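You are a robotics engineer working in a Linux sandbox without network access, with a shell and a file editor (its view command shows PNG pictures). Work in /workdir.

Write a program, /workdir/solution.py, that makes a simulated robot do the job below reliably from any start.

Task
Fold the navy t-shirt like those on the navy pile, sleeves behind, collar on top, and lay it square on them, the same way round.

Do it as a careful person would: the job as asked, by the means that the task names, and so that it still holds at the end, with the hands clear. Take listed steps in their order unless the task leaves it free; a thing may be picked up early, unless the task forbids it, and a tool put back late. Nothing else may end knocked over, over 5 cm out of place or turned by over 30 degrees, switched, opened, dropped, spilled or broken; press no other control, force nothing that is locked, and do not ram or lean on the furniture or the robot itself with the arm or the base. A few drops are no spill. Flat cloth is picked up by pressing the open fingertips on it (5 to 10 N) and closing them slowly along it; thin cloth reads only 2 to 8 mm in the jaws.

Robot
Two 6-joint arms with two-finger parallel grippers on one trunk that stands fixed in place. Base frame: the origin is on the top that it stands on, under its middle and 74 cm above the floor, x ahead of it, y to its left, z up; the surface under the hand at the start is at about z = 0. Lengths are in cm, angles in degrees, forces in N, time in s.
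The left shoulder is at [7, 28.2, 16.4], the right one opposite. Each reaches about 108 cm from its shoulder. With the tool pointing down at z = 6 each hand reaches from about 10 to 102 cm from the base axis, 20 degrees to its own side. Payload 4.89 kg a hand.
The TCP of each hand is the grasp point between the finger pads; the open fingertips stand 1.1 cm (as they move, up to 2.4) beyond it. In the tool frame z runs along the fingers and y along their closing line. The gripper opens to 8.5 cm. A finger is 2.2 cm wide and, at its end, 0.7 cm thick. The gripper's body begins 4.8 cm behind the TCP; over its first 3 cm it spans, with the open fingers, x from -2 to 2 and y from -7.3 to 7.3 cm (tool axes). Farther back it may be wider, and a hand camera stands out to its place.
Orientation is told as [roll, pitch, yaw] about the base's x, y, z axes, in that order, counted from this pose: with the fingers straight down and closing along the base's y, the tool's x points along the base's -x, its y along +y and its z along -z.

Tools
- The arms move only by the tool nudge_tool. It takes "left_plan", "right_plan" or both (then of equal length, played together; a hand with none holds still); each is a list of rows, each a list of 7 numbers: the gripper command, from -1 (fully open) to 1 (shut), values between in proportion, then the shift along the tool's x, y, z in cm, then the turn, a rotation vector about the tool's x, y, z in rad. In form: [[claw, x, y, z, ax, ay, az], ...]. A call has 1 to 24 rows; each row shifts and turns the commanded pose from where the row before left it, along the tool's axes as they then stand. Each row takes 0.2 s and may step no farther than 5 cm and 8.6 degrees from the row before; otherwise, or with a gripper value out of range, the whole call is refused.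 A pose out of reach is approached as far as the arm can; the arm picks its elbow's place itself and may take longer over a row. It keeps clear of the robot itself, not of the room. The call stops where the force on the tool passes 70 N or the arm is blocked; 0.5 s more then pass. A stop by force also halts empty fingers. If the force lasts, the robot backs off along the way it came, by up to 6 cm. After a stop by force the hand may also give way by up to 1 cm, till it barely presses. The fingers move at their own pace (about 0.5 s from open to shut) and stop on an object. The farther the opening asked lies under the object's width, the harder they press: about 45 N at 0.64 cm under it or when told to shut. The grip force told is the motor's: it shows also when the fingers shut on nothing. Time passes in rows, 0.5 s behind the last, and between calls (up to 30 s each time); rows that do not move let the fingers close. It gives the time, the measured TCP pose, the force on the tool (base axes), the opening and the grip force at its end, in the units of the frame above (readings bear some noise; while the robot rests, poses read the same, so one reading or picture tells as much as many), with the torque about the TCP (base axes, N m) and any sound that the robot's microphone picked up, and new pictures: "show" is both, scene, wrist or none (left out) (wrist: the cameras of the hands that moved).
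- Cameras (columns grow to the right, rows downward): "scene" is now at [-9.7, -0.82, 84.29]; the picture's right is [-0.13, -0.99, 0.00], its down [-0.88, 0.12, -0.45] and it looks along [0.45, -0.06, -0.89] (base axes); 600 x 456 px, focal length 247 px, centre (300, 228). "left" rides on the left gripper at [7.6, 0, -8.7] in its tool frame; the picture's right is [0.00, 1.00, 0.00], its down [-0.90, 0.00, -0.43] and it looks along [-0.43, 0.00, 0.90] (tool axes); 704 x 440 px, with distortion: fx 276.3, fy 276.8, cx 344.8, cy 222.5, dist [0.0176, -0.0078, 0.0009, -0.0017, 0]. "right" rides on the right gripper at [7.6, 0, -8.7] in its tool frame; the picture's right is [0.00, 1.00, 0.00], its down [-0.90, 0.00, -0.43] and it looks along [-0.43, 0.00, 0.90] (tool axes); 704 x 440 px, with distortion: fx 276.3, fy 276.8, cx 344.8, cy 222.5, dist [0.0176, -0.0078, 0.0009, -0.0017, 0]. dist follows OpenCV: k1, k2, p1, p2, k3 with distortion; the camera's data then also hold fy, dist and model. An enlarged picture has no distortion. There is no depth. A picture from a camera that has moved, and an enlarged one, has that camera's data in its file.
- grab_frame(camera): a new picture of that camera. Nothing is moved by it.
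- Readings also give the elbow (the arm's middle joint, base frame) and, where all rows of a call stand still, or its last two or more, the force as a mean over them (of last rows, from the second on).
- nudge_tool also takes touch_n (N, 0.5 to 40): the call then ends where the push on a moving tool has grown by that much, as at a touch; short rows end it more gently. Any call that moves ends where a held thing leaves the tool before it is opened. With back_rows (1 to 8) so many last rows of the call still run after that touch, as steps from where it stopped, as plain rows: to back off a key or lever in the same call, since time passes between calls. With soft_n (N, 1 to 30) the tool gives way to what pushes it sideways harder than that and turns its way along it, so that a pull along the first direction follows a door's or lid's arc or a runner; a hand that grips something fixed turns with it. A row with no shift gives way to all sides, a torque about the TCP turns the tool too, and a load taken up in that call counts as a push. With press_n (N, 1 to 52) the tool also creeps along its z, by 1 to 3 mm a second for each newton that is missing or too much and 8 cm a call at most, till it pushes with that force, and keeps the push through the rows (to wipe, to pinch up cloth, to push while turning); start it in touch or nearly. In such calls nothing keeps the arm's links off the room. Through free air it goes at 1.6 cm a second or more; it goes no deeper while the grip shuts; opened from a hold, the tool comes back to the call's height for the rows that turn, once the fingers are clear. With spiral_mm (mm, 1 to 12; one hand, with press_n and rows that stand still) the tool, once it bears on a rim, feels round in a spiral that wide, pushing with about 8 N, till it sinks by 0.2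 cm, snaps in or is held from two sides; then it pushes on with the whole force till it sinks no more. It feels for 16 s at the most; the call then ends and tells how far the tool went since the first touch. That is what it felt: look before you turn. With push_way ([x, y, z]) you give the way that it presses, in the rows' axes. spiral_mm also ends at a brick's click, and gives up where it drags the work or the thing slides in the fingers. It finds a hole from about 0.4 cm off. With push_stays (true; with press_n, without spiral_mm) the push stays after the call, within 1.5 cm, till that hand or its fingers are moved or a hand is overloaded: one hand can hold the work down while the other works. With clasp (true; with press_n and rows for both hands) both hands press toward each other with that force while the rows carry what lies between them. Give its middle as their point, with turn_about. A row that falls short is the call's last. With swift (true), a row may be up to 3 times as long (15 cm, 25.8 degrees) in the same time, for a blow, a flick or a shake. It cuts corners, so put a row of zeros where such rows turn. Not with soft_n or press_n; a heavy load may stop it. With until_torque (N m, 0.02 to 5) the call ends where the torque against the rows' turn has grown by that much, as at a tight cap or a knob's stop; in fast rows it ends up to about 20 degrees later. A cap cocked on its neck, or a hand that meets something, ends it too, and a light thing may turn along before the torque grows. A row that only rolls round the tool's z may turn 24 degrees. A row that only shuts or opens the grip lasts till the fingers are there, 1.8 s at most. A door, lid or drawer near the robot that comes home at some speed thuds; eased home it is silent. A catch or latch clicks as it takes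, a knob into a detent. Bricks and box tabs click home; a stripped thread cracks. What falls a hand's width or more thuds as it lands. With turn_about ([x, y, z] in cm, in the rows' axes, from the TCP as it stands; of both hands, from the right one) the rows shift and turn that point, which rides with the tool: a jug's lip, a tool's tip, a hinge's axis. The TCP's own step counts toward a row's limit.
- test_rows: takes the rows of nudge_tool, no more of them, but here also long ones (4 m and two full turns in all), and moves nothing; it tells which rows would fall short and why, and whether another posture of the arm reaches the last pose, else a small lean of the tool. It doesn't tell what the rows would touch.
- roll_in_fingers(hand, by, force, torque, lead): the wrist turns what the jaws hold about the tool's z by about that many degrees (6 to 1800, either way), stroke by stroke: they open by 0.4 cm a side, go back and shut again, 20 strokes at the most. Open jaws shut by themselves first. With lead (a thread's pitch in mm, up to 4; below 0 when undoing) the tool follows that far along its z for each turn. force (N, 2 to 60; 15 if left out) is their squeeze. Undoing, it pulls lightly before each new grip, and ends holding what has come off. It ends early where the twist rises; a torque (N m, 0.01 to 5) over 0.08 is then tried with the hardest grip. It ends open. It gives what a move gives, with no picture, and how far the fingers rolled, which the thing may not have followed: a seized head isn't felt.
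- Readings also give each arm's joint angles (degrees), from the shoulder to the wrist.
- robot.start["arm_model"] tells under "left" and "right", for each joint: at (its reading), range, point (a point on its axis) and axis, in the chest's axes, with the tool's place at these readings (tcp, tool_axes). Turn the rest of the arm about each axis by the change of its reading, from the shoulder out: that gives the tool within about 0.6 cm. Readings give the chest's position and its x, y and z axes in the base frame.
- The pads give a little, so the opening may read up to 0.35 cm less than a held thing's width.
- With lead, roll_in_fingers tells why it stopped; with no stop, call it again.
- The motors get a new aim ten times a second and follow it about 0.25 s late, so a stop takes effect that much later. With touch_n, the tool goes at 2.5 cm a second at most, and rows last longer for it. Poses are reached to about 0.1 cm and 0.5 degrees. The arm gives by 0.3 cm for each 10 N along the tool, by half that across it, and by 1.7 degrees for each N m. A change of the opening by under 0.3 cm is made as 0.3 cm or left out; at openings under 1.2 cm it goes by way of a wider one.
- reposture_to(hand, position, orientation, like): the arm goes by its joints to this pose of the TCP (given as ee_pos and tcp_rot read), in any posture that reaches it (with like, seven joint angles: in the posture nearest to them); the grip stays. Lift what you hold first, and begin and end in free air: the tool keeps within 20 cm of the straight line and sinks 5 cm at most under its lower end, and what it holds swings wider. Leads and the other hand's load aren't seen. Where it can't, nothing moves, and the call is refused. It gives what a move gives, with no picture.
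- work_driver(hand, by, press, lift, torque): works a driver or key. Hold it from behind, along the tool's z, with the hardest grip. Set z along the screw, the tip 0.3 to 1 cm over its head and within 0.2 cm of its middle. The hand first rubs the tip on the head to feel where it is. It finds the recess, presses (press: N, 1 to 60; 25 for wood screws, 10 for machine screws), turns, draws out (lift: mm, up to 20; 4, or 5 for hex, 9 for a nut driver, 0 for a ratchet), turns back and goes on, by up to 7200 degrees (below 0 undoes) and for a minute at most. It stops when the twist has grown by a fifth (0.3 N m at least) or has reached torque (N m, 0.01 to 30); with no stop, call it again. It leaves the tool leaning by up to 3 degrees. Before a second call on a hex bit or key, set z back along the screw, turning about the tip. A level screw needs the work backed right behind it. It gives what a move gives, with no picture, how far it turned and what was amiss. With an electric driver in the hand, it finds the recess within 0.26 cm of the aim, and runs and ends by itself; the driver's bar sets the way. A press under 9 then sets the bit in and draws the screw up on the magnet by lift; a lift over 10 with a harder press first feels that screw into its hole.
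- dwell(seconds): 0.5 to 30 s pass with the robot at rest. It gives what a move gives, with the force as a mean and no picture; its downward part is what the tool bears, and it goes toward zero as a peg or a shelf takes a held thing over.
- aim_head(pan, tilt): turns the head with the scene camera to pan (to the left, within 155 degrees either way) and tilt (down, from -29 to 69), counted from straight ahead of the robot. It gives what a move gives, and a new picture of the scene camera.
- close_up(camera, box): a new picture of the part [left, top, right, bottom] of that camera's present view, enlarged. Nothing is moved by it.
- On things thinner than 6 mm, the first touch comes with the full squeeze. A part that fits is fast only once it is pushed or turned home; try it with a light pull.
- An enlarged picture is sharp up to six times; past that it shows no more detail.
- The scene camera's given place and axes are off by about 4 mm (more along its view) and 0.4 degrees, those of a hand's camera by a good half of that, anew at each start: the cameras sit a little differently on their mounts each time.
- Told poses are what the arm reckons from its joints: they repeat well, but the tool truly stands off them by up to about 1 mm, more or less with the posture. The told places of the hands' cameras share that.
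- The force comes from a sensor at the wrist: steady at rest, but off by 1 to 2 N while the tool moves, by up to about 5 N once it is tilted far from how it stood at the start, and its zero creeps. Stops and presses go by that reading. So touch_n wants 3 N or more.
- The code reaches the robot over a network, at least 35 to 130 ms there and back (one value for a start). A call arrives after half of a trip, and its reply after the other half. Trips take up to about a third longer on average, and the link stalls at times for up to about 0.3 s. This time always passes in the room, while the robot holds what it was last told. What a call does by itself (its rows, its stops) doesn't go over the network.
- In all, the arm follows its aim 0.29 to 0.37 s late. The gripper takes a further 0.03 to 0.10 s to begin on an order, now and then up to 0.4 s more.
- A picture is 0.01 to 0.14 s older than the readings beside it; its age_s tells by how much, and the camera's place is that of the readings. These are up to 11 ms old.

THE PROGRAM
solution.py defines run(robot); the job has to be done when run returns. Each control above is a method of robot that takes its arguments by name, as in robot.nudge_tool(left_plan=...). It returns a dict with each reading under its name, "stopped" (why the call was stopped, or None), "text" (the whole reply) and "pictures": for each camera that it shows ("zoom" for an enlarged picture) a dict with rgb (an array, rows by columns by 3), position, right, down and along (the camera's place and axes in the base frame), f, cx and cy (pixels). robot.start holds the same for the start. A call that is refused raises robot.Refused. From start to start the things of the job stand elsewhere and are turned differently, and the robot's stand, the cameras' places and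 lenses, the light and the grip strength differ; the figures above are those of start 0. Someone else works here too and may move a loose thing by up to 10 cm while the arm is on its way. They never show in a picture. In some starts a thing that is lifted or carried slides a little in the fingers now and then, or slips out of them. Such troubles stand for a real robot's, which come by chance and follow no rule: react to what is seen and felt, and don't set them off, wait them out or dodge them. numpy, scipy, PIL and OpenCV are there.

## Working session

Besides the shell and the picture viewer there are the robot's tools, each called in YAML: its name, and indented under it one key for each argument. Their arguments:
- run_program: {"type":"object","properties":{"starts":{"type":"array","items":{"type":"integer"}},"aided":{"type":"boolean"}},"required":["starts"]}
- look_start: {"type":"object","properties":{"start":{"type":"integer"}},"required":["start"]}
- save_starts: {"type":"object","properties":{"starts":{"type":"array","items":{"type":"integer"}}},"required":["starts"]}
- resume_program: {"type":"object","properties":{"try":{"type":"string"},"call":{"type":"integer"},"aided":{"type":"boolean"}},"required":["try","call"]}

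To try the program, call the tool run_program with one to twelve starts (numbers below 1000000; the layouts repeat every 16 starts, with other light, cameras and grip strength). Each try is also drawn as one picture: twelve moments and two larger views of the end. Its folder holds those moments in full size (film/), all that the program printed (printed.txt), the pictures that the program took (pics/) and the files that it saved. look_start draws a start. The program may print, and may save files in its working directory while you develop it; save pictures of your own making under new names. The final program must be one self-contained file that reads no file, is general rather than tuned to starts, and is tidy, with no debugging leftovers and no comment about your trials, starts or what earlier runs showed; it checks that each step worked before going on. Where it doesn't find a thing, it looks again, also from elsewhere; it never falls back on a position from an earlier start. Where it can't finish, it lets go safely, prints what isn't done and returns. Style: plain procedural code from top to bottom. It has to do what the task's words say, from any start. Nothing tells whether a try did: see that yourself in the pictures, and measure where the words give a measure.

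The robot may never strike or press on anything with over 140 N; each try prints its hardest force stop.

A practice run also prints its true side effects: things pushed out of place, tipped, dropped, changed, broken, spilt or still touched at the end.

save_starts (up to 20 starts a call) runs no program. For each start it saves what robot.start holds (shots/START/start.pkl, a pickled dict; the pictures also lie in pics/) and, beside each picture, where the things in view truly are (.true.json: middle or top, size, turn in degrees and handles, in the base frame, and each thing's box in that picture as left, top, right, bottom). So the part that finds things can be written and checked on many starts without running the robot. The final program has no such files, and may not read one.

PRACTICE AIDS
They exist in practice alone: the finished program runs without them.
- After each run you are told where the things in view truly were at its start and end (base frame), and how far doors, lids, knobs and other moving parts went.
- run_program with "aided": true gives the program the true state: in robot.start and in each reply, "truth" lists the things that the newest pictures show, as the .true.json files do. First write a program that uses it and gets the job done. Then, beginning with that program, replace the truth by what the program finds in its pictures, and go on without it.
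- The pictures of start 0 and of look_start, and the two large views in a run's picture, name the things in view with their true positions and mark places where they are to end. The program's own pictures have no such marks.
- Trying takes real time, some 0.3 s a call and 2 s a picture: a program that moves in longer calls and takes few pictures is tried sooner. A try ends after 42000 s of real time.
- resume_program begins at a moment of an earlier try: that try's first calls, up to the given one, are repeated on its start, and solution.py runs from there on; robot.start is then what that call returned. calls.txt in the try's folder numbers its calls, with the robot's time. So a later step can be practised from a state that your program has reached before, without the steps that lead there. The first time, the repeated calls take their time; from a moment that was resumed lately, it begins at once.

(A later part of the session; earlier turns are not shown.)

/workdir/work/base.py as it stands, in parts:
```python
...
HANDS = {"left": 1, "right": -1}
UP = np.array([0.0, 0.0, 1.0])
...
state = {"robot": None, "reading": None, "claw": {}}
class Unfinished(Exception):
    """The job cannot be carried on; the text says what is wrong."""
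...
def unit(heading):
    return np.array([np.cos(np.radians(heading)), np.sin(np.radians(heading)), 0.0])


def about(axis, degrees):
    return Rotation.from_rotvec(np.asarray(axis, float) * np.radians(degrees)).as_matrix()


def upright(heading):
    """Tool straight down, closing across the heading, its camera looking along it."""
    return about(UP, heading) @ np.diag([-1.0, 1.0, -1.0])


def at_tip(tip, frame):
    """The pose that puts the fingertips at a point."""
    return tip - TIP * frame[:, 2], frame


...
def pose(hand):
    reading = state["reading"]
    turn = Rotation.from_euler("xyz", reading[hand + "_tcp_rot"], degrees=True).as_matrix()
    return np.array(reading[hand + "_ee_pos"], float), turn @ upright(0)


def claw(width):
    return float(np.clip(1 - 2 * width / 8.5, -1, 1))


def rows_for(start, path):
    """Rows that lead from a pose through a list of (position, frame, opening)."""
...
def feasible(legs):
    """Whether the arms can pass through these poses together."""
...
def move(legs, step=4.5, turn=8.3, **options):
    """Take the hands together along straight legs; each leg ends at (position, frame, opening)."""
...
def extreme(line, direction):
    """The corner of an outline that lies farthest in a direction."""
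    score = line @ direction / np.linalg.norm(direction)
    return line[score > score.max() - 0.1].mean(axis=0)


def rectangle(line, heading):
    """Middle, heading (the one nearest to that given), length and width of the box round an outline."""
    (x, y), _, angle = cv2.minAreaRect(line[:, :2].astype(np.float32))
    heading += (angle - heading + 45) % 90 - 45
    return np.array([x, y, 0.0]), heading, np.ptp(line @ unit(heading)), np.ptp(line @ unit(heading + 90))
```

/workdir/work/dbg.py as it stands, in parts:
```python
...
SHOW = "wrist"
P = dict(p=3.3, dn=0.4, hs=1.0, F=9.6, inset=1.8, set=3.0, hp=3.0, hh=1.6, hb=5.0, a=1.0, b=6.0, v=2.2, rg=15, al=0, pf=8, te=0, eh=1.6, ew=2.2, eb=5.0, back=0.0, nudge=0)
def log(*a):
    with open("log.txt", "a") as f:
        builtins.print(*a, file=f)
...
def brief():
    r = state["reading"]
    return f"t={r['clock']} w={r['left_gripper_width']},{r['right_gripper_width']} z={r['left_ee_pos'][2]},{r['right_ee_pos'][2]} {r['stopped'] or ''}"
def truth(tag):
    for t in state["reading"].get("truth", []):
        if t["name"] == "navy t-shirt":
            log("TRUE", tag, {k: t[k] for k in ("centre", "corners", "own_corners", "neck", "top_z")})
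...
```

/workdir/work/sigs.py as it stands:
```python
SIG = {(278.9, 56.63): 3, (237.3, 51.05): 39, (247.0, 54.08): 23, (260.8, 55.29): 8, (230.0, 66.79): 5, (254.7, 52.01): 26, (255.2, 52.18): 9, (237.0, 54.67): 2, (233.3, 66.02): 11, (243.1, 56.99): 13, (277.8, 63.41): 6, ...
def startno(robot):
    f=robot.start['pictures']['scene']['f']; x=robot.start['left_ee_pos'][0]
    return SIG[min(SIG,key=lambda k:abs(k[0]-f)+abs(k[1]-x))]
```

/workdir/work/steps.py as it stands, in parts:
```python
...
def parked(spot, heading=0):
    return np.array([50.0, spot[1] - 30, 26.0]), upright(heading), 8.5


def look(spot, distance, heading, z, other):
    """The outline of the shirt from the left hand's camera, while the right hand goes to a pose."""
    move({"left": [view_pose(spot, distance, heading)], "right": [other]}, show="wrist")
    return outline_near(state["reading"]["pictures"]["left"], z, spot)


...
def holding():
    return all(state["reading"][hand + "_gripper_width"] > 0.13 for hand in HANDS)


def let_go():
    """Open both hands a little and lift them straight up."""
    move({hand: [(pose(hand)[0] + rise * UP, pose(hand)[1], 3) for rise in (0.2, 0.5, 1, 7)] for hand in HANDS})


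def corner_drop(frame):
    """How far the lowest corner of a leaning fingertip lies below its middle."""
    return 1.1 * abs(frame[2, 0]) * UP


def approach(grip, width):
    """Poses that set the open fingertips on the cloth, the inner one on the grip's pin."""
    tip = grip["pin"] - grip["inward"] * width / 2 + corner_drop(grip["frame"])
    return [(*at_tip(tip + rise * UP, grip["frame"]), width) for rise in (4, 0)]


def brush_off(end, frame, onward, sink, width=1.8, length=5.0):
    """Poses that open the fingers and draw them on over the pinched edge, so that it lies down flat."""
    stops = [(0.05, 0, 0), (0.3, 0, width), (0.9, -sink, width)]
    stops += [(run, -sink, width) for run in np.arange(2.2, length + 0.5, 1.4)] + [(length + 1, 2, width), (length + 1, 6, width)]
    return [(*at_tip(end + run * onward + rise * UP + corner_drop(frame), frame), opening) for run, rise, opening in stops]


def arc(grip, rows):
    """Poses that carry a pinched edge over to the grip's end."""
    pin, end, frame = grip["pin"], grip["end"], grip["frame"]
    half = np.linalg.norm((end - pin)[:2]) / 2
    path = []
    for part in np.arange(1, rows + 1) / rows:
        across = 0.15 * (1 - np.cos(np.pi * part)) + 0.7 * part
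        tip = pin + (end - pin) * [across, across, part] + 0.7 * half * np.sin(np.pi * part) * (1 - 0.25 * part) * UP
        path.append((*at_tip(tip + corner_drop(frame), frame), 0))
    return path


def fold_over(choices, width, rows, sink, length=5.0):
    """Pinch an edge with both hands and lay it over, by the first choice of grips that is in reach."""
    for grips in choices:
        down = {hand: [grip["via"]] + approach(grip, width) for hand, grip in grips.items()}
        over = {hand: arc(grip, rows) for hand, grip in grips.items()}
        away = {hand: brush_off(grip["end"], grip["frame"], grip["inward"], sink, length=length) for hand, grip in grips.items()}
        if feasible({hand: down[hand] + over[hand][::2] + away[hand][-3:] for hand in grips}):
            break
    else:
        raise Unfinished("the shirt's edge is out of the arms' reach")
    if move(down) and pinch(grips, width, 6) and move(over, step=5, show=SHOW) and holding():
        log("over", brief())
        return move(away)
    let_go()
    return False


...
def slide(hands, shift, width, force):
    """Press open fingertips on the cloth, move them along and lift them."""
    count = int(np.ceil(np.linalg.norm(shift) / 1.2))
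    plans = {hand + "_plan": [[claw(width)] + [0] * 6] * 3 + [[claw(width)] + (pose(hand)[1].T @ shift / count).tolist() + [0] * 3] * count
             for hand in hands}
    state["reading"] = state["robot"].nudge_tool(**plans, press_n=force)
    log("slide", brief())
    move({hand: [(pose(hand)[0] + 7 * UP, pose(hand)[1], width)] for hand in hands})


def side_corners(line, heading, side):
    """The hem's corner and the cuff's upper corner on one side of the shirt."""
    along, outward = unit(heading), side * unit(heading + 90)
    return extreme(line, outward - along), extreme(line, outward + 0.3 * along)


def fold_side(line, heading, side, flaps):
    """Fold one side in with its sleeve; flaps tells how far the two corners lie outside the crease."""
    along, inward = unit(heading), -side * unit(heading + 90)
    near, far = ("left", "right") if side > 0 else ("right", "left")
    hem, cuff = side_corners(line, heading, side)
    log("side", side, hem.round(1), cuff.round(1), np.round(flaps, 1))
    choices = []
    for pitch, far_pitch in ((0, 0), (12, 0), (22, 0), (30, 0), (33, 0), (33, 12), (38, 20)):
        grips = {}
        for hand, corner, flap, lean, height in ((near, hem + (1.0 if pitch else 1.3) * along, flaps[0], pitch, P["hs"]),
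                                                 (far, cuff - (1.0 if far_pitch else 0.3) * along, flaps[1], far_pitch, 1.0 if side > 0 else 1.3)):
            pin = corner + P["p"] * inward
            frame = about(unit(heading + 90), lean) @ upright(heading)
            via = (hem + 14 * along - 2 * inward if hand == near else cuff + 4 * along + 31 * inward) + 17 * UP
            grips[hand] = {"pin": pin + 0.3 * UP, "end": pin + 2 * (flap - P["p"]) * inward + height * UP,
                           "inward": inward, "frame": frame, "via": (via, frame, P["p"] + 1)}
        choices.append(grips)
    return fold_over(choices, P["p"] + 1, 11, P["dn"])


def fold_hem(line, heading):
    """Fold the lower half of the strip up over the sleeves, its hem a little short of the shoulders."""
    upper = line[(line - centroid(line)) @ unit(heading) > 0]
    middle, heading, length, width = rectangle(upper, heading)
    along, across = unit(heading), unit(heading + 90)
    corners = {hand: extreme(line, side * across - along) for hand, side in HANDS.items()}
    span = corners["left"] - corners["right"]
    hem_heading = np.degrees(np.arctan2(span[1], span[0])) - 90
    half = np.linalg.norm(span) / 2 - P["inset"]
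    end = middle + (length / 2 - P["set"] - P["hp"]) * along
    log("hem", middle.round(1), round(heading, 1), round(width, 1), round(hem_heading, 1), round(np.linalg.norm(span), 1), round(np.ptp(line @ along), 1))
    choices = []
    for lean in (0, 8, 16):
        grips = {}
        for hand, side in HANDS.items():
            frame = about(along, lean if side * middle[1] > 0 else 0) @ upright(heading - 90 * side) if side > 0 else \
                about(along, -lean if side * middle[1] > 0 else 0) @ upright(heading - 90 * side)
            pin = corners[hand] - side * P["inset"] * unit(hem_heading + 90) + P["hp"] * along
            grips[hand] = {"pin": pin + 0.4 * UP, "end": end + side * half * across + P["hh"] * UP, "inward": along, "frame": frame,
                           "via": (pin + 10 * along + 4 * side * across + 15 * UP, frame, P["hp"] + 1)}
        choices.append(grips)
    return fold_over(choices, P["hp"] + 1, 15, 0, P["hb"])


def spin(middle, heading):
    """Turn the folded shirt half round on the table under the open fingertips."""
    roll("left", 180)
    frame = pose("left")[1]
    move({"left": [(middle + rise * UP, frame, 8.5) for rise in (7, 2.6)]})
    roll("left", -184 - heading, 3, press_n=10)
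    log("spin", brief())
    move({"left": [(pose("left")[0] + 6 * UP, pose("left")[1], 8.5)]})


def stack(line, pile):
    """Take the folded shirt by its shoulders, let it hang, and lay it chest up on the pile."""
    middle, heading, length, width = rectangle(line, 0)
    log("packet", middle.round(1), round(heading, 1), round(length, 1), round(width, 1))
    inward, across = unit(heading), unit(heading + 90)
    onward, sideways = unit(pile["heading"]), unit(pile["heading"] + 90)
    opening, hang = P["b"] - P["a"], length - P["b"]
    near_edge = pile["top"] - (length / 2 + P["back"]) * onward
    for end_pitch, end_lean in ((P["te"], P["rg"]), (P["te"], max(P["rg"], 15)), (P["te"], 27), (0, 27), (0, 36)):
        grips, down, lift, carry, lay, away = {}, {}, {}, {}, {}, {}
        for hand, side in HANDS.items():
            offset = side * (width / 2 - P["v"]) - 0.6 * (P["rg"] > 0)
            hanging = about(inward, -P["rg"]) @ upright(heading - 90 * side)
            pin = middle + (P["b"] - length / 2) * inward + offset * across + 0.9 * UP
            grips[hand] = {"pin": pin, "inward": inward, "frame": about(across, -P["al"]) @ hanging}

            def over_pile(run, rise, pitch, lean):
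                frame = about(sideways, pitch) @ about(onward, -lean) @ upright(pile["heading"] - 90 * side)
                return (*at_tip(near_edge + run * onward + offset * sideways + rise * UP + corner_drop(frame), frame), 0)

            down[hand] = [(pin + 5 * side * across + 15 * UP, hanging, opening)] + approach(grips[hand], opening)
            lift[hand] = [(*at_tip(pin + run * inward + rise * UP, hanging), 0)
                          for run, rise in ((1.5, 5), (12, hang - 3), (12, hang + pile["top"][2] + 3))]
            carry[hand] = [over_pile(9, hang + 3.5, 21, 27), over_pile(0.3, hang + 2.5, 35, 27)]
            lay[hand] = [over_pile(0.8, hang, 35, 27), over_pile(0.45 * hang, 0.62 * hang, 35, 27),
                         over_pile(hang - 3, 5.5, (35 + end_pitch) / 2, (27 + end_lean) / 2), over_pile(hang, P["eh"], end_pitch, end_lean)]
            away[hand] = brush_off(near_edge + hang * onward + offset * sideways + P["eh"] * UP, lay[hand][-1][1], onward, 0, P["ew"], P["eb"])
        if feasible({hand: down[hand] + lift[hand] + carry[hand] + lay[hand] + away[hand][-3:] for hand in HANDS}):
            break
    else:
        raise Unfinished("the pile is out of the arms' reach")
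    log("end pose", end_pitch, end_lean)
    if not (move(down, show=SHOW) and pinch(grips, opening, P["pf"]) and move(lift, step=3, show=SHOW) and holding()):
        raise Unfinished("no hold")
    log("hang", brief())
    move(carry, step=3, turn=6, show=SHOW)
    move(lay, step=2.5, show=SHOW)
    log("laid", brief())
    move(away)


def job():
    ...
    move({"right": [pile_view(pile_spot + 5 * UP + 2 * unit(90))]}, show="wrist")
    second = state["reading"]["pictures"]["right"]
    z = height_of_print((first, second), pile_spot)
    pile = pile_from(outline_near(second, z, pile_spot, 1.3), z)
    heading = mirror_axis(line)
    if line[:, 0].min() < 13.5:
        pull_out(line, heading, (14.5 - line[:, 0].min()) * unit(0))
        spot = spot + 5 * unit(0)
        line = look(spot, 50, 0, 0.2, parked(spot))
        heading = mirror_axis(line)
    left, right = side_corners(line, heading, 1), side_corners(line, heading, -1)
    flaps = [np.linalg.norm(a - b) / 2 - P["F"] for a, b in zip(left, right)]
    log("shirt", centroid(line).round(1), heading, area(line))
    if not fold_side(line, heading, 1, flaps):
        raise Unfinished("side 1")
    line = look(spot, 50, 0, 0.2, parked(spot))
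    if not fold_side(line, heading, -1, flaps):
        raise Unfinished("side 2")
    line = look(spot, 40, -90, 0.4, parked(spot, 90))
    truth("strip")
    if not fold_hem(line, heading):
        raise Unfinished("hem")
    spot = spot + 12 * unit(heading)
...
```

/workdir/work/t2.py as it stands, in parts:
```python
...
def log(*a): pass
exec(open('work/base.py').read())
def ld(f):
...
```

View /workdir/work/v.png

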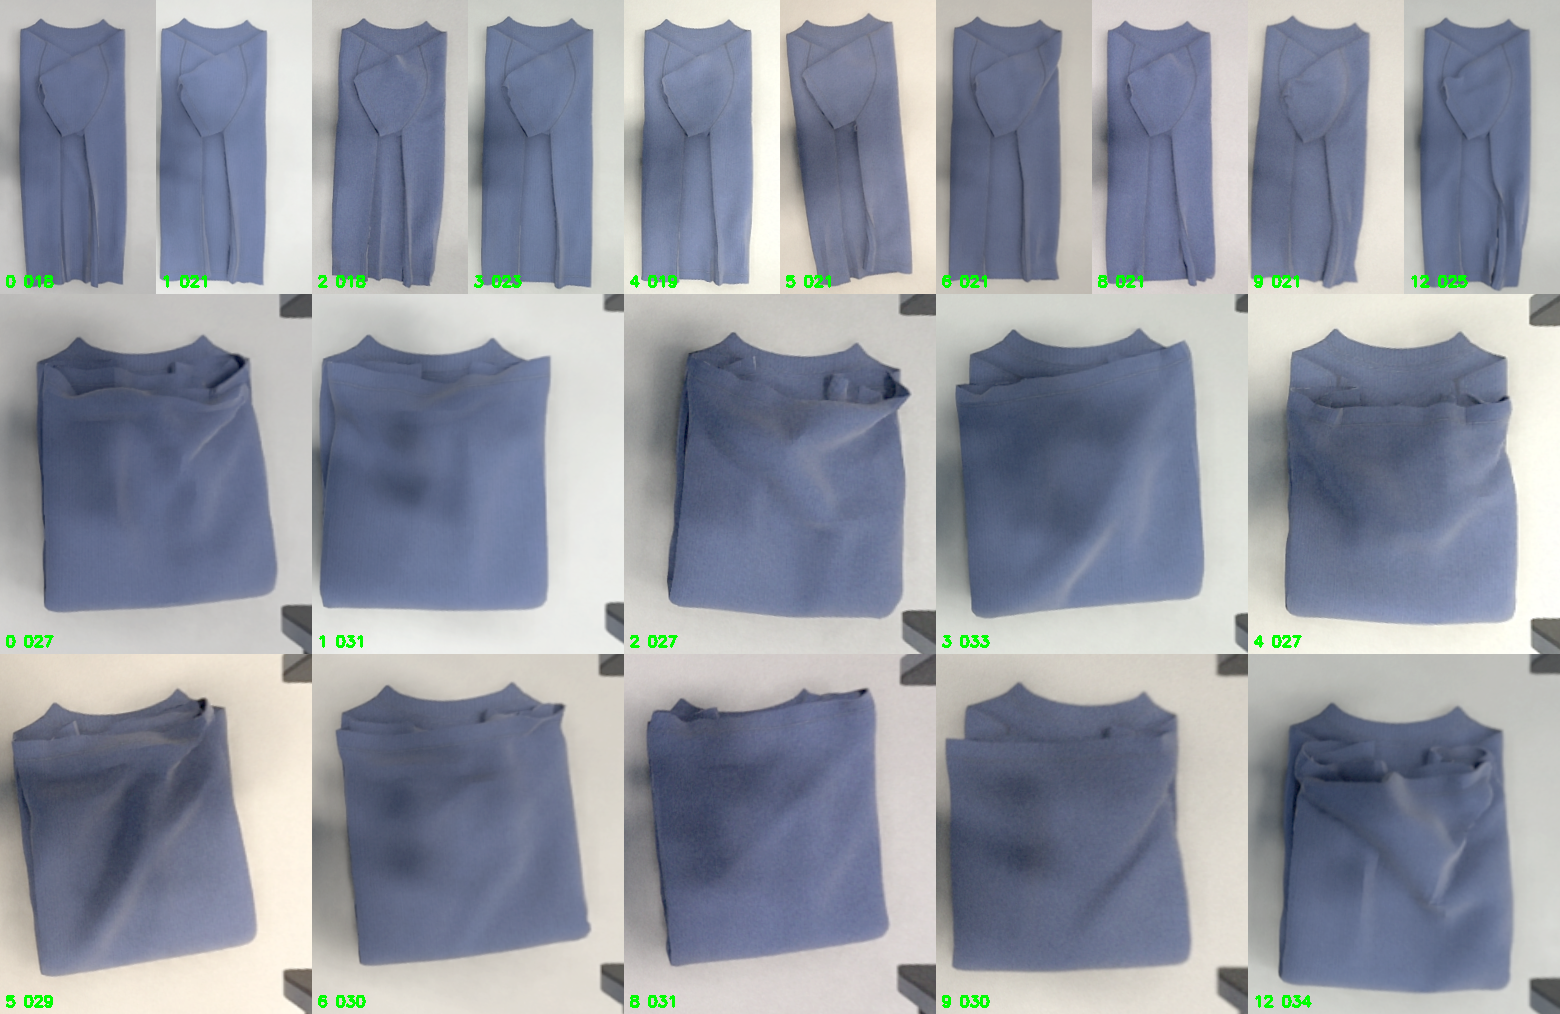

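```bash
cd /workdir && cp work/steps.py work/steps_012.py && python3 - <<'E'
import re
s=open('work/steps.py').read()
def sub(name,new):
    global s
    m=re.search(r'^def '+name+r'\(.*?(?=^def |^# -----)',s,re.S|re.M); s=s[:m.start()]+new.strip('\n')+'\n\n\n'+s[m.end():]
sub('pinch','''
def straddle(grip, width, rise=0):
    """The pose with the inner fingertip on the grip's pin and the outer one lower by the cloth's step."""
    tilt = min(np.degrees(np.arcsin(min(grip.get("step", 0) / (width + 0.7), 1))), P["cap"])
    turn = about(np.cross(grip["inward"], UP), tilt)
    tip = grip["pin"] - turn @ grip["inward"] * width / 2 + corner_drop(grip["frame"]) + rise * UP
    return (*at_tip(tip, turn @ grip["frame"]), width)


def pinch(grips, width, force):
    """Press the open fingertips on the cloth and close them, the inner finger keeping its place."""
    plans = {}
    parts = (1, 1, 0.8, 0.6, 0.45, 0.3, 0.15, 0.05, 0.05) if "step" in grips["left"] else (1, 1, 0.75, 0.5, 0.25, 0, 0)
    for hand, grip in grips.items():
        path = [straddle(grip, width * part) for part in parts]
        plans[hand + "_plan"] = rows_for(path[0], [(p, r, w if w > 1.2 else 0) for p, r, w in path])
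    state["reading"] = state["robot"].nudge_tool(**plans, press_n=force, show=SHOW)
    log("pinch", brief())
    return holding()
''')
sub('approach','''
def approach(grip, width):
    """Poses that set the open fingertips on the cloth, the inner one on the grip's pin."""
    return [straddle(grip, width, rise) for rise in (4, 0)]


def spread_poses(grip):
    """Poses that let a pinched edge fall forward and set the fingertips astride it."""
    end, frame, onward = grip["end"], grip["frame"], grip["inward"]
    tilted = about(np.cross(onward, UP), P["st"]) @ frame
    stops = [(0.05, 0, 0, frame), (0.3, 0.1, 1.8, frame), (P["sf"], 0.5, 1.8, frame), (P["sf"] + 0.3, 2.5, 1.8, frame),
             (P["so"], 2.2, 1.4, tilted), (P["so"], -0.2, 1.4, tilted)]
    return [(*at_tip(end + run * onward + rise * UP + corner_drop(frame), turned), width) for run, rise, width, turned in stops]


def spread(grips):
    """Let go of an edge and smooth it out: one fingertip holds the cloth while the other strokes forward."""
    if not move({hand: spread_poses(grip) for hand, grip in grips.items()}):
        return False
    plans = {hand + "_plan": [[claw(1.4)] + [0] * 6] * 2
             + [[claw(1.4 + 1.1 * k)] + (pose(hand)[1].T @ grip["inward"] * 0.55).tolist() + [0] * 3 for k in range(1, 5)]
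             + [[claw(5.8)] + [0] * 6] for hand, grip in grips.items()}
    state["reading"] = state["robot"].nudge_tool(**plans, press_n=P["sn"])
    log("spread", brief())
    return lift(grips, 5.8)


def lift(hands, width):
    """Raise open hands straight up off the cloth."""
    goals = {hand: [(pose(hand)[0] + 7 * UP, pose(hand)[1], width)] for hand in hands}
    return move(goals) or move(goals)
''')
s=s.replace('''def fold_over(choices, width, rows, sink, length=5.0):''','''def fold_over(choices, width, rows, sink, length, smooth):''')
s=s.replace('''        return move(away)
    let_go()''','''        return spread(grips) if smooth else move(away)
    let_go()''')
s=s.replace('return fold_over(choices, P["p"] + 1, 11, P["dn"])','return fold_over(choices, P["p"] + 1, 11, P["dn"], P["sb"], P["ss"])')
s=s.replace('return fold_over(choices, P["hp"] + 1, 15, 0, P["hb"])','return fold_over(choices, P["hp"] + 1, 15, 0, P["hb"], P["hsp"])')
s=s.replace('''    move({hand: [(pose(hand)[0] + 7 * UP, pose(hand)[1], width)] for hand in hands})''','''    lift(hands, width)''')
s=s.replace('''    move({"left": [(pose("left")[0] + 6 * UP, pose("left")[1], 8.5)]})''','''    lift(["left"], 8.5)''')
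# side fold: both hand assignments
s=s.replace('''    near, far = ("left", "right") if side > 0 else ("right", "left")
    hem, cuff''','''    hem, cuff''')
s=s.replace('''    for pitch, far_pitch in ((0, 0), (12, 0), (22, 0), (30, 0), (33, 0), (33, 12), (38, 20)):
        grips = {}''','''    orders = [("left", "right"), ("right", "left")][::side]
    for (pitch, far_pitch), (near, far) in itertools.product(((0, 0), (12, 0), (22, 0), (30, 0), (33, 12), (38, 20)), orders[:P["orders"]]):
        grips = {}''')
s=s.replace('''    return fold_over(choices, P["p"] + 1''','''    return fold_over(choices, P["p"] + 1''')
s=s.replace('''def side_corners(''','''def gap_to(pile, point):
    """How far a point on the table lies from the pile."""
    offset = point - pile["top"]
    return np.hypot(max(abs(offset @ unit(pile["heading"])) - pile["length"] / 2, 0),
                    max(abs(offset @ unit(pile["heading"] + 90)) - pile["width"] / 2, 0))


def pull_aside(line, heading, shift):
    """Slide the shirt to the left by its folded side."""
    along, across = unit(heading), unit(heading + 90)
    corner = extreme(line, across - along)
    move({hand: [(corner + run * along - 4 * across + rise * UP, upright(heading - 90 * side), 6) for rise in (12, 2.5)]
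          for (hand, side), run in zip(HANDS.items(), (9, 36))})
    slide(HANDS, shift * across, 6, 6)


def side_corners(''')
sub('stack','''
def stack(line, pile):
    """Take the folded shirt by its shoulders, let it hang, and lay it chest up on the pile."""
    middle, heading, length, width = rectangle(line, 0)
    log("packet", middle.round(1), round(heading, 1), round(length, 1), round(width, 1))
    inward, across = unit(heading), unit(heading + 90)
    onward, sideways = unit(pile["heading"]), unit(pile["heading"] + 90)
    opening, hang = P["b"] - P["a"], length - P["b"]
    near_edge = pile["top"] - (length / 2 + P["back"]) * onward
    for end_lean in (0, 15, 27, 36):
        grips, down, peel, rise, carry, lay, away, ends = {}, {}, {}, {}, {}, {}, {}, {}
        for hand, side in HANDS.items():
            offset = side * (width / 2 - P["v"])
            hanging = upright(heading - 90 * side)
            pin = middle + (P["b"] - length / 2) * inward + offset * across + (0.3 + P["dh"]) * UP
            grips[hand] = {"pin": pin, "inward": inward, "frame": hanging, "step": P["dh"]}

            def over_pile(run, rise, pitch, lean):
                frame = about(sideways, pitch) @ about(onward, -lean) @ upright(pile["heading"] - 90 * side)
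                return (*at_tip(near_edge + run * onward + offset * sideways + rise * UP + corner_drop(frame), frame), 0)

            down[hand] = [(pin + 5 * side * across + 15 * UP, hanging, opening)] + approach(grips[hand], opening)
            peel[hand] = [(*at_tip(pin + run * inward + up * UP, hanging), 0) for run, up in ((0.7, 3), (3, 7))]
            rise[hand] = [(*at_tip(pin + run * inward + up * UP, hanging), 0)
                          for run, up in ((12, hang - 3), (12, hang + pile["top"][2] + 3))]
            carry[hand] = [over_pile(9, hang + 3.5, 21, 27), over_pile(0.3, hang + 2.5, 35, 27)]
            lay[hand] = [over_pile(0.8, hang, 35, 27), over_pile(0.45 * hang, 0.62 * hang, 35, 27),
                         over_pile(hang - 3, 5.5, 17, (27 + end_lean) / 2), over_pile(hang, P["eh"], 0, end_lean)]
            ends[hand] = {"end": near_edge + hang * onward + offset * sideways + P["eh"] * UP, "frame": lay[hand][-1][1], "inward": onward}
            away[hand] = brush_off(ends[hand]["end"], lay[hand][-1][1], onward, 0, P["ew"], P["eb"])
        if feasible({hand: down[hand] + rise[hand] + carry[hand] + lay[hand] + away[hand][-3:] for hand in HANDS}):
            break
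    else:
        raise Unfinished("the pile is out of the arms' reach")
    log("end pose", end_lean)
    if not (move(down, show=SHOW) and pinch(grips, opening, P["pf"]) and move(peel, step=3, show="both") and move(rise, step=3, show=SHOW) and holding()):
        raise Unfinished("no hold")
    log("hang", brief())
    move(carry, step=3, turn=6)
    move(lay, step=2.5, show="both")
    log("laid", brief())
    truth("laid")
    spread(ends) if P["esp"] else move(away)
''')
s=s.replace('''    line = look(spot, 50, 0, 0.2, parked(spot))
    if not fold_side(line, heading, -1, flaps):''','''    line = look(spot, 50, 0, 0.2, parked(spot))
    gap = min(gap_to(pile, corner) for corner in side_corners(line, heading, -1))
    log("gap", round(gap, 1))
    if gap < 4.7:
        pull_aside(line, heading, 6 - gap)
        line = look(spot, 50, 0, 0.2, parked(spot))
    if not fold_side(line, heading, -1, flaps):''')
open('work/steps.py','w').write(s)
b=open('work/base.py').read()
if 'import itertools' not in b: open('work/base.py','w').write('import itertools\n\n'+b)
d=open('work/dbg.py').read()
d=re.sub(r'^P = dict\(.*$','P = dict(p=3.3, dn=0.4, hs=1.0, F=9.6, inset=1.8, set=2.5, hp=3.0, hh=1.6, hb=0.5, a=0.2, b=5.0, v=2.2, pf=8, eh=2.0, ew=3.5, eb=5.0, back=0.0, nudge=0,\n         cap=25, dh=0.7, st=3, sf=1.6, so=-0.4, sn=4, sb=5, ss=1, hsp=1, esp=0, orders=2)',d,flags=re.M)
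open('work/dbg.py','w').write(d)
E
cat > work/var.py <<'E'
VARIANTS = {
 0: dict(),
 1: dict(dh=0.5, ss=0, sb=0.5, hsp=0, eb=2),
 2: dict(dh=0.9, cap=30, st=5, esp=1),
 3: dict(set=4, a=1.5, b=6.3, dh=0.5, st=0, esp=1),
 4: dict(set=4, a=1.5, b=6.3, dh=0.7, st=5, so=0.2, eb=2),
 5: dict(set=3.2, a=0.2, b=5.5, sf=0.6, esp=1),
 6: dict(set=3.2, a=1.0, b=5.5, dh=0.6, sn=6, v=2.8),
 8: dict(set=2.0, a=0.2, b=4.5, ss=0, sb=0.5, p=2.6, hsp=0, hp=2.4, eb=2, ew=4.5),
 9: dict(set=3.2, a=0.2, b=5.5, v=3.6, sn=3, so=-1.0, esp=1),
 11: dict(pf=6, st=1.5),
 12: dict(set=3.2, a=1.0, b=5.5, dh=0.9, cap=30, sf=2.4, eb=2),
 14: dict(set=3.2, a=0.2, b=5.5, pf=11, so=0.2, esp=1),
}
E
cat > work/mk.sh <<'E'
cd /workdir; cat work/base.py work/steps.py work/sigs.py work/var.py work/dbg.py $1 > solution.py; python3 -c "import ast;ast.parse(open('solution.py').read())"
E
sh work/mk.sh; grep -n "orders" solution.py | head
```

```text
404:    orders = [("left", "right"), ("right", "left")][::side]
405:    for (pitch, far_pitch), (near, far) in itertools.product(((0, 0), (12, 0), (22, 0), (30, 0), (33, 12), (38, 20)), orders[:P["orders"]]):
572:         cap=25, dh=0.7, st=3, sf=1.6, so=-0.4, sn=4, sb=5, ss=1, hsp=1, esp=0, orders=2)
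```

run_program:
  starts: [0,1,2,3,4,5,6,8,9,11,12,14]
  aided: true

```text
start 0: the program ran to its end; ended at 95 s after 41 calls; force stops 0; side effects: none; picture: runs/013_start0/film.png
truly, at the start (base frame, cm): navy t-shirt middle [38.1, 2.0, 0.2], its own corners (two of the hem, then the upper outer ends) [[15.0, -14.7, 0.2], [15.0, 18.6, 0.2], [49.6, 27.2, 0.3], [49.6, -23.2, 0.3]], the middle of its top edge [58.4, 2.0, 0.2], 100% lying open; mailing bags pack middle [62.5, 45.0, 1.8], turned -90.0 degrees; folded red t-shirt middle [36.5, 40.8, 3.1], turned -89.0 degrees; folded navy t-shirt middle [32.2, -34.9, 5.2], turned -105.0 degrees; folded red t-shirt middle [36.9, 40.1, 1.0], turned -91.0 degrees; tissue paper pack middle [62.5, -41.0, 1.8], turned -90.0 degrees; folded navy t-shirt middle [32.0, -35.4, 3.1], turned -103.0 degrees; folded navy t-shirt middle [32.4, -35.9, 1.0], turned -106.0 degrees
truly, at the end (base frame, cm): navy t-shirt middle [30.0, -34.8, 7.8], its own corners (two of the hem, then the upper outer ends) [[41.1, -32.3, 7.5], [38.8, -39.7, 7.3], [31.7, -29.4, 8.5], [30.1, -39.8, 7.6]], the middle of its top edge [39.4, -36.9, 7.1], 26% lying open; folded navy t-shirt middle [32.2, -34.9, 5.2], turned -105.0 degrees; folded navy t-shirt middle [32.0, -35.4, 3.1], turned -103.0 degrees; folded navy t-shirt middle [32.4, -35.9, 1.0], turned -106.0 degrees; tissue paper pack middle [62.5, -41.0, 1.8], turned -90.0 degrees

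start 1: the program ran to its end; ended at 83 s after 42 calls; force stops 0; side effects: none; picture: runs/013_start1/film.png
truly, at the start (base frame, cm): navy t-shirt middle [38.1, 12.0, 0.2], its own corners (two of the hem, then the upper outer ends) [[15.0, -4.7, 0.2], [15.0, 28.6, 0.2], [49.6, 37.2, 0.3], [49.6, -13.2, 0.3]], the middle of its top edge [58.4, 12.0, 0.2], 100% lying open; mailing bags pack middle [62.5, 55.0, 1.8], turned -90.0 degrees; folded red t-shirt middle [36.5, 50.8, 3.1], turned -89.0 degrees; folded red t-shirt middle [36.9, 50.1, 1.0], turned -91.0 degrees; tissue paper pack middle [62.5, -31.0, 1.8], turned -90.0 degrees; folded navy t-shirt middle [36.5, -28.4, 5.2], turned -96.0 degrees; folded navy t-shirt middle [36.3, -28.8, 3.1], turned -95.0 degrees; folded navy t-shirt middle [36.8, -29.6, 1.0], turned -98.0 degrees
truly, at the end (base frame, cm): navy t-shirt middle [30.7, -30.6, 6.6], its own corners (two of the hem, then the upper outer ends) [[43.9, -23.6, 8.4], [42.8, -31.3, 7.8], [30.0, -29.2, 11.3], [13.6, -29.3, 0.1]], the middle of its top edge [32.5, -39.6, 7.5], 36% lying open; folded navy t-shirt middle [36.5, -28.4, 5.2], turned -96.0 degrees; folded navy t-shirt middle [36.3, -28.8, 3.1], turned -95.0 degrees; folded navy t-shirt middle [36.8, -29.6, 1.0], turned -98.0 degrees; tissue paper pack middle [62.5, -31.0, 1.8], turned -90.0 degrees; lens cleaner bottle middle [61.8, -67.0, 21.4], turned -70.0 degrees

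start 2: the program ran to its end; ended at 101 s after 43 calls; force stops 0; side effects: none; picture: runs/013_start2/film.png
truly, at the start (base frame, cm): navy t-shirt middle [38.1, 2.0, 0.2], its own corners (two of the hem, then the upper outer ends) [[15.0, -14.7, 0.2], [15.0, 18.6, 0.2], [49.6, 27.2, 0.3], [49.6, -23.2, 0.3]], the middle of its top edge [58.4, 2.0, 0.2], 100% lying open; mailing bags pack middle [62.5, 45.0, 1.8], turned -90.0 degrees; folded red t-shirt middle [36.5, 40.8, 3.1], turned -89.0 degrees; folded red t-shirt middle [36.9, 40.1, 1.0], turned -91.0 degrees; tissue paper pack middle [62.5, -41.0, 1.8], turned -90.0 degrees; folded navy t-shirt middle [34.6, -39.6, 5.2], turned -102.0 degrees; folded navy t-shirt middle [34.4, -40.2, 3.1], turned -101.0 degrees; folded navy t-shirt middle [34.8, -40.7, 1.0], turned -103.0 degrees
truly, at the end (base frame, cm): navy t-shirt middle [33.0, -39.2, 7.5], its own corners (two of the hem, then the upper outer ends) [[44.3, -36.1, 7.3], [44.7, -44.1, 7.8], [32.0, -35.5, 8.6], [31.7, -41.1, 7.0]], the middle of its top edge [42.6, -41.0, 6.9], 28% lying open; folded navy t-shirt middle [34.6, -39.6, 5.2], turned -102.0 degrees; folded navy t-shirt middle [34.4, -40.2, 3.1], turned -101.0 degrees; folded navy t-shirt middle [34.8, -40.7, 1.0], turned -103.0 degrees; tissue paper pack middle [62.5, -41.0, 1.8], turned -90.0 degrees; lens cleaner bottle middle [61.8, -77.0, 21.4], turned -70.0 degrees

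start 3: the program ran to its end; ended at 8 s after 15 calls; force stops 0; side effects: none; picture: runs/013_start3/film.png
truly, at the start (base frame, cm): navy t-shirt middle [38.1, 12.0, 0.2], its own corners (two of the hem, then the upper outer ends) [[15.0, -4.7, 0.2], [15.0, 28.6, 0.2], [49.6, 37.2, 0.3], [49.6, -13.2, 0.3]], the middle of its top edge [58.4, 12.0, 0.2], 100% lying open; mailing bags pack middle [62.5, 55.0, 1.8], turned -90.0 degrees; folded red t-shirt middle [36.5, 50.8, 3.1], turned -89.0 degrees; tissue paper pack middle [62.5, -31.0, 1.8], turned -90.0 degrees; folded red t-shirt middle [36.9, 50.1, 1.0], turned -91.0 degrees; folded navy t-shirt middle [26.6, -24.3, 5.2], turned -78.0 degrees; folded navy t-shirt middle [26.6, -23.9, 3.1], turned -77.0 degrees; folded navy t-shirt middle [27.3, -24.2, 1.0], turned -80.0 degrees
truly, at the end (base frame, cm): navy t-shirt middle [38.1, 12.0, 0.2], its own corners (two of the hem, then the upper outer ends) [[15.0, -4.7, 0.2], [15.0, 28.6, 0.2], [49.6, 37.2, 0.3], [49.6, -13.2, 0.3]], the middle of its top edge [58.4, 12.0, 0.2], 100% lying open; folded navy t-shirt middle [26.6, -24.3, 5.2], turned -78.0 degrees; folded navy t-shirt middle [26.6, -23.9, 3.1], turned -77.0 degrees; folded navy t-shirt middle [27.3, -24.2, 1.0], turned -80.0 degrees

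start 4: the program ran to its end; ended at 92 s after 43 calls; force stops 0; side effects: none; picture: runs/013_start4/film.png
truly, at the start (base frame, cm): navy t-shirt middle [38.1, 7.0, 0.2], its own corners (two of the hem, then the upper outer ends) [[15.0, -9.7, 0.2], [15.0, 23.6, 0.2], [49.6, 32.2, 0.3], [49.6, -18.2, 0.3]], the middle of its top edge [58.4, 7.0, 0.2], 100% lying open; mailing bags pack middle [62.5, 50.0, 1.8], turned -90.0 degrees; tissue paper pack middle [62.5, -36.0, 1.8], turned -90.0 degrees; folded red t-shirt middle [36.5, 45.8, 3.1], turned -89.0 degrees; folded red t-shirt middle [36.9, 45.1, 1.0], turned -91.0 degrees; folded navy t-shirt middle [26.6, -32.5, 5.2], turned -71.0 degrees; folded navy t-shirt middle [26.5, -32.7, 3.1], turned -70.0 degrees; folded navy t-shirt middle [27.3, -32.8, 1.0], turned -72.0 degrees
truly, at the end (base frame, cm): navy t-shirt middle [24.2, -32.4, 7.7], its own corners (two of the hem, then the upper outer ends) [[30.7, -26.4, 6.9], [33.4, -33.6, 6.9], [24.6, -27.0, 8.0], [28.7, -36.0, 7.2]], the middle of its top edge [34.9, -29.5, 6.4], 27% lying open; folded navy t-shirt middle [26.6, -32.5, 5.2], turned -71.0 degrees; folded navy t-shirt middle [26.5, -32.7, 3.1], turned -70.0 degrees; folded navy t-shirt middle [27.3, -32.8, 1.0], turned -72.0 degrees; tissue paper pack middle [62.5, -36.0, 1.8], turned -90.0 degrees
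truly, parts that move: lens cleaner pump slides from 0 (shut) to 6 (open) mm: -0 at the start, -0 to -0 on the way, -0 at the end

start 5: the program ran to its end; ended at 96 s after 46 calls; force stops 0; side effects: none; picture: runs/013_start5/film.png
truly, at the start (base frame, cm): navy t-shirt middle [38.1, -8.0, 0.2], its own corners (two of the hem, then the upper outer ends) [[15.0, -24.7, 0.2], [15.0, 8.6, 0.2], [49.6, 17.2, 0.3], [49.6, -33.2, 0.3]], the middle of its top edge [58.4, -8.0, 0.2], 100% lying open; mailing bags pack middle [62.5, 35.0, 1.8], turned -90.0 degrees; tissue paper pack middle [62.5, -51.0, 1.8], turned -90.0 degrees; folded navy t-shirt middle [29.7, -48.2, 5.2], turned -105.0 degrees; folded navy t-shirt middle [29.4, -48.6, 3.1], turned -103.0 degrees; folded navy t-shirt middle [29.9, -49.1, 1.0], turned -106.0 degrees; folded red t-shirt middle [36.5, 30.8, 3.1], turned -89.0 degrees; folded red t-shirt middle [36.9, 30.1, 1.0], turned -91.0 degrees
truly, at the end (base frame, cm): navy t-shirt middle [27.2, -47.6, 7.9], its own corners (two of the hem, then the upper outer ends) [[38.9, -44.2, 7.2], [35.2, -53.1, 7.2], [27.3, -43.5, 8.8], [27.2, -53.1, 7.7]], the middle of its top edge [37.1, -47.8, 6.8], 25% lying open; folded navy t-shirt middle [29.7, -48.2, 5.2], turned -105.0 degrees; folded navy t-shirt middle [29.4, -48.6, 3.1], turned -103.0 degrees; folded navy t-shirt middle [29.9, -49.1, 1.0], turned -106.0 degrees; tissue paper pack middle [62.5, -51.0, 1.8], turned -90.0 degrees

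start 6: the program ran to its end; ended at 91 s after 47 calls; force stops 0; side effects: none; picture: runs/013_start6/film.png
truly, at the start (base frame, cm): navy t-shirt middle [38.1, 12.0, 0.2], its own corners (two of the hem, then the upper outer ends) [[15.0, -4.7, 0.2], [15.0, 28.6, 0.2], [49.6, 37.2, 0.3], [49.6, -13.2, 0.3]], the middle of its top edge [58.4, 12.0, 0.2], 100% lying open; mailing bags pack middle [62.5, 55.0, 1.8], turned -90.0 degrees; folded red t-shirt middle [36.5, 50.8, 3.1], turned -89.0 degrees; folded red t-shirt middle [36.9, 50.1, 1.0], turned -91.0 degrees; folded navy t-shirt middle [35.1, -27.0, 5.2], turned -95.0 degrees; tissue paper pack middle [62.5, -31.0, 1.8], turned -90.0 degrees; folded navy t-shirt middle [34.9, -27.3, 3.1], turned -94.0 degrees
truly, at the end (base frame, cm): navy t-shirt middle [34.9, -27.4, 7.6], its own corners (two of the hem, then the upper outer ends) [[45.5, -21.5, 8.0], [45.0, -29.8, 8.9], [35.9, -22.2, 8.2], [37.6, -31.1, 7.2]], the middle of its top edge [42.0, -27.4, 9.8], 26% lying open; folded navy t-shirt middle [35.1, -27.0, 5.2], turned -95.0 degrees; folded navy t-shirt middle [34.9, -27.3, 3.1], turned -94.0 degrees; folded navy t-shirt middle [35.4, -28.1, 1.0], turned -97.0 degrees; tissue paper pack middle [62.5, -31.0, 1.8], turned -90.0 degrees

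start 8: the program ran to its end; ended at 80 s after 41 calls; force stops 0; side effects: none; picture: runs/013_start8/film.png
truly, at the start (base frame, cm): navy t-shirt middle [38.1, 12.0, 0.2], its own corners (two of the hem, then the upper outer ends) [[15.0, -4.7, 0.2], [15.0, 28.6, 0.2], [49.6, 37.2, 0.3], [49.6, -13.2, 0.3]], the middle of its top edge [58.4, 12.0, 0.2], 100% lying open; mailing bags pack middle [62.5, 55.0, 1.8], turned -90.0 degrees; folded red t-shirt middle [36.5, 50.8, 3.1], turned -89.0 degrees; tissue paper pack middle [62.5, -31.0, 1.8], turned -90.0 degrees; folded red t-shirt middle [36.9, 50.1, 1.0], turned -91.0 degrees; folded navy t-shirt middle [23.5, -22.7, 5.2], turned -104.0 degrees; folded navy t-shirt middle [23.3, -23.3, 3.1], turned -103.0 degrees
truly, at the end (base frame, cm): navy t-shirt middle [20.6, -23.5, 8.1], its own corners (two of the hem, then the upper outer ends) [[31.0, -18.8, 8.3], [30.1, -27.4, 7.6], [21.0, -19.7, 10.3], [20.8, -26.6, 9.1]], the middle of its top edge [25.4, -29.2, 9.5], 25% lying open; folded navy t-shirt middle [23.5, -22.7, 5.2], turned -104.0 degrees; folded navy t-shirt middle [23.3, -23.3, 3.1], turned -103.0 degrees; folded navy t-shirt middle [23.7, -23.8, 1.0], turned -105.0 degrees; tissue paper pack middle [62.5, -31.0, 1.8], turned -90.0 degrees

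start 9: the program ran to its end; ended at 91 s after 49 calls; force stops 0; side effects: none; picture: runs/013_start9/film.png
truly, at the start (base frame, cm): navy t-shirt middle [38.1, 12.0, 0.2], its own corners (two of the hem, then the upper outer ends) [[15.0, -4.7, 0.2], [15.0, 28.6, 0.2], [49.6, 37.2, 0.3], [49.6, -13.2, 0.3]], the middle of its top edge [58.4, 12.0, 0.2], 100% lying open; folded red t-shirt middle [36.5, 50.8, 3.1], turned -89.0 degrees; mailing bags pack middle [62.5, 55.0, 1.8], turned -90.0 degrees; folded red t-shirt middle [36.9, 50.1, 1.0], turned -91.0 degrees; tissue paper pack middle [62.5, -31.0, 1.8], turned -90.0 degrees; folded navy t-shirt middle [27.7, -25.3, 5.2], turned -100.0 degrees; folded navy t-shirt middle [27.5, -25.9, 3.1], turned -99.0 degrees
truly, at the end (base frame, cm): navy t-shirt middle [26.4, -25.3, 7.6], its own corners (two of the hem, then the upper outer ends) [[37.6, -23.4, 7.7], [35.3, -30.8, 7.6], [28.2, -20.3, 7.7], [27.6, -31.0, 7.5]], the middle of its top edge [33.9, -25.8, 8.8], 25% lying open; folded navy t-shirt middle [27.7, -25.3, 5.2], turned -100.0 degrees; folded navy t-shirt middle [27.5, -25.9, 3.1], turned -99.0 degrees; folded navy t-shirt middle [28.0, -26.5, 1.0], turned -102.0 degrees; tissue paper pack middle [62.5, -31.0, 1.8], turned -90.0 degrees

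start 11: the program ran to its end; ended at 102 s after 45 calls; force stops 0; side effects: none; picture: runs/013_start11/film.png
truly, at the start (base frame, cm): navy t-shirt middle [38.1, -3.0, 0.2], its own corners (two of the hem, then the upper outer ends) [[15.0, -19.7, 0.2], [15.0, 13.6, 0.2], [49.6, 22.2, 0.3], [49.6, -28.2, 0.3]], the middle of its top edge [58.4, -3.0, 0.2], 100% lying open; folded navy t-shirt middle [38.3, -39.4, 5.2], turned -96.0 degrees; mailing bags pack middle [62.5, 40.0, 1.8], turned -90.0 degrees; folded navy t-shirt middle [38.1, -39.9, 3.1], turned -95.0 degrees; folded navy t-shirt middle [38.6, -40.7, 1.0], turned -98.0 degrees; tissue paper pack middle [62.5, -46.0, 1.8], turned -90.0 degrees; folded red t-shirt middle [36.5, 35.8, 3.1], turned -89.0 degrees; folded red t-shirt middle [36.9, 35.1, 1.0], turned -91.0 degrees
truly, at the end (base frame, cm): navy t-shirt middle [33.8, -41.9, 7.9], its own corners (two of the hem, then the upper outer ends) [[46.6, -35.2, 7.7], [44.0, -43.7, 7.3], [30.2, -39.2, 9.0], [33.8, -40.6, 6.7]], the middle of its top edge [37.8, -41.8, 8.4], 28% lying open; folded navy t-shirt middle [38.3, -39.4, 5.2], turned -96.0 degrees; folded navy t-shirt middle [38.1, -39.9, 3.1], turned -95.0 degrees; folded navy t-shirt middle [38.6, -40.7, 1.0], turned -98.0 degrees; tissue paper pack middle [62.5, -46.0, 1.8], turned -90.0 degrees
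truly, parts that move: lens cleaner pump slides from 0 (shut) to 6 (open) mm: -0 at the start, -0 to -0 on the way, -0 at the end

start 12: the program ran to its end; ended at 106 s after 47 calls; force stops 0; side effects: none; picture: runs/013_start12/film.png
truly, at the start (base frame, cm): navy t-shirt middle [33.1, 7.0, 0.2], its own corners (two of the hem, then the upper outer ends) [[10.0, -9.7, 0.2], [10.0, 23.6, 0.2], [44.6, 32.2, 0.3], [44.6, -18.2, 0.3]], the middle of its top edge [53.4, 7.0, 0.2], 100% lying open; folded red t-shirt middle [31.5, 45.8, 3.1], turned -89.0 degrees; mailing bags pack middle [57.5, 50.0, 1.8], turned -90.0 degrees; folded red t-shirt middle [31.9, 45.1, 1.0], turned -91.0 degrees; tissue paper pack middle [57.5, -36.0, 1.8], turned -90.0 degrees; folded navy t-shirt middle [31.4, -33.4, 5.2], turned -91.0 degrees; folded navy t-shirt middle [31.4, -33.4, 3.1], turned -90.0 degrees; folded navy t-shirt middle [31.8, -34.1, 1.0], turned -92.0 degrees
truly, at the end (base frame, cm): navy t-shirt middle [29.4, -33.8, 7.8], its own corners (two of the hem, then the upper outer ends) [[39.2, -32.2, 7.3], [37.5, -36.4, 7.5], [28.8, -29.0, 8.9], [30.8, -38.6, 7.2]], the middle of its top edge [38.8, -34.2, 6.9], 24% lying open; folded navy t-shirt middle [31.4, -33.4, 5.2], turned -91.0 degrees; folded navy t-shirt middle [31.4, -33.4, 3.1], turned -90.0 degrees; folded navy t-shirt middle [31.8, -34.1, 1.0], turned -92.0 degrees; tissue paper pack middle [57.5, -36.0, 1.8], turned -90.0 degrees; lens cleaner pump middle [56.8, -72.0, 28.0], slid to -0.0 (shut 0.0, open 0.6); lens cleaner bottle middle [56.8, -72.0, 21.4], turned -70.0 degrees
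truly, parts that move: lens cleaner pump slides from 0 (shut) to 6 (open) mm: -0 at the start, -0 to -0 on the way, -0 at the end

start 14: the program ran to its end; ended at 96 s after 49 calls; force stops 0; side effects: none; picture: runs/013_start14/film.png
truly, at the start (base frame, cm): navy t-shirt middle [38.1, 12.0, 0.2], its own corners (two of the hem, then the upper outer ends) [[15.0, -4.7, 0.2], [15.0, 28.6, 0.2], [49.6, 37.2, 0.3], [49.6, -13.2, 0.3]], the middle of its top edge [58.4, 12.0, 0.2], 100% lying open; folded red t-shirt middle [36.5, 50.8, 3.1], turned -89.0 degrees; mailing bags pack middle [62.5, 55.0, 1.8], turned -90.0 degrees; folded red t-shirt middle [36.9, 50.1, 1.0], turned -91.0 degrees; tissue paper pack middle [62.5, -31.0, 1.8], turned -90.0 degrees; folded navy t-shirt middle [24.2, -20.6, 5.2], turned -109.0 degrees; folded navy t-shirt middle [23.9, -20.7, 3.1], turned -108.0 degrees
truly, at the end (base frame, cm): navy t-shirt middle [22.7, -20.2, 7.5], its own corners (two of the hem, then the upper outer ends) [[33.9, -18.2, 7.3], [31.5, -26.1, 7.1], [24.8, -15.3, 8.6], [24.0, -24.9, 7.2]], the middle of its top edge [33.3, -22.8, 6.7], 27% lying open; folded navy t-shirt middle [24.2, -20.6, 5.2], turned -109.0 degrees; folded navy t-shirt middle [23.9, -20.7, 3.1], turned -108.0 degrees; folded navy t-shirt middle [24.3, -21.2, 1.0], turned -110.0 degrees; folded red t-shirt middle [36.5, 50.8, 3.1], turned -89.0 degrees; folded red t-shirt middle [36.9, 50.1, 1.0], turned -91.0 degrees
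```

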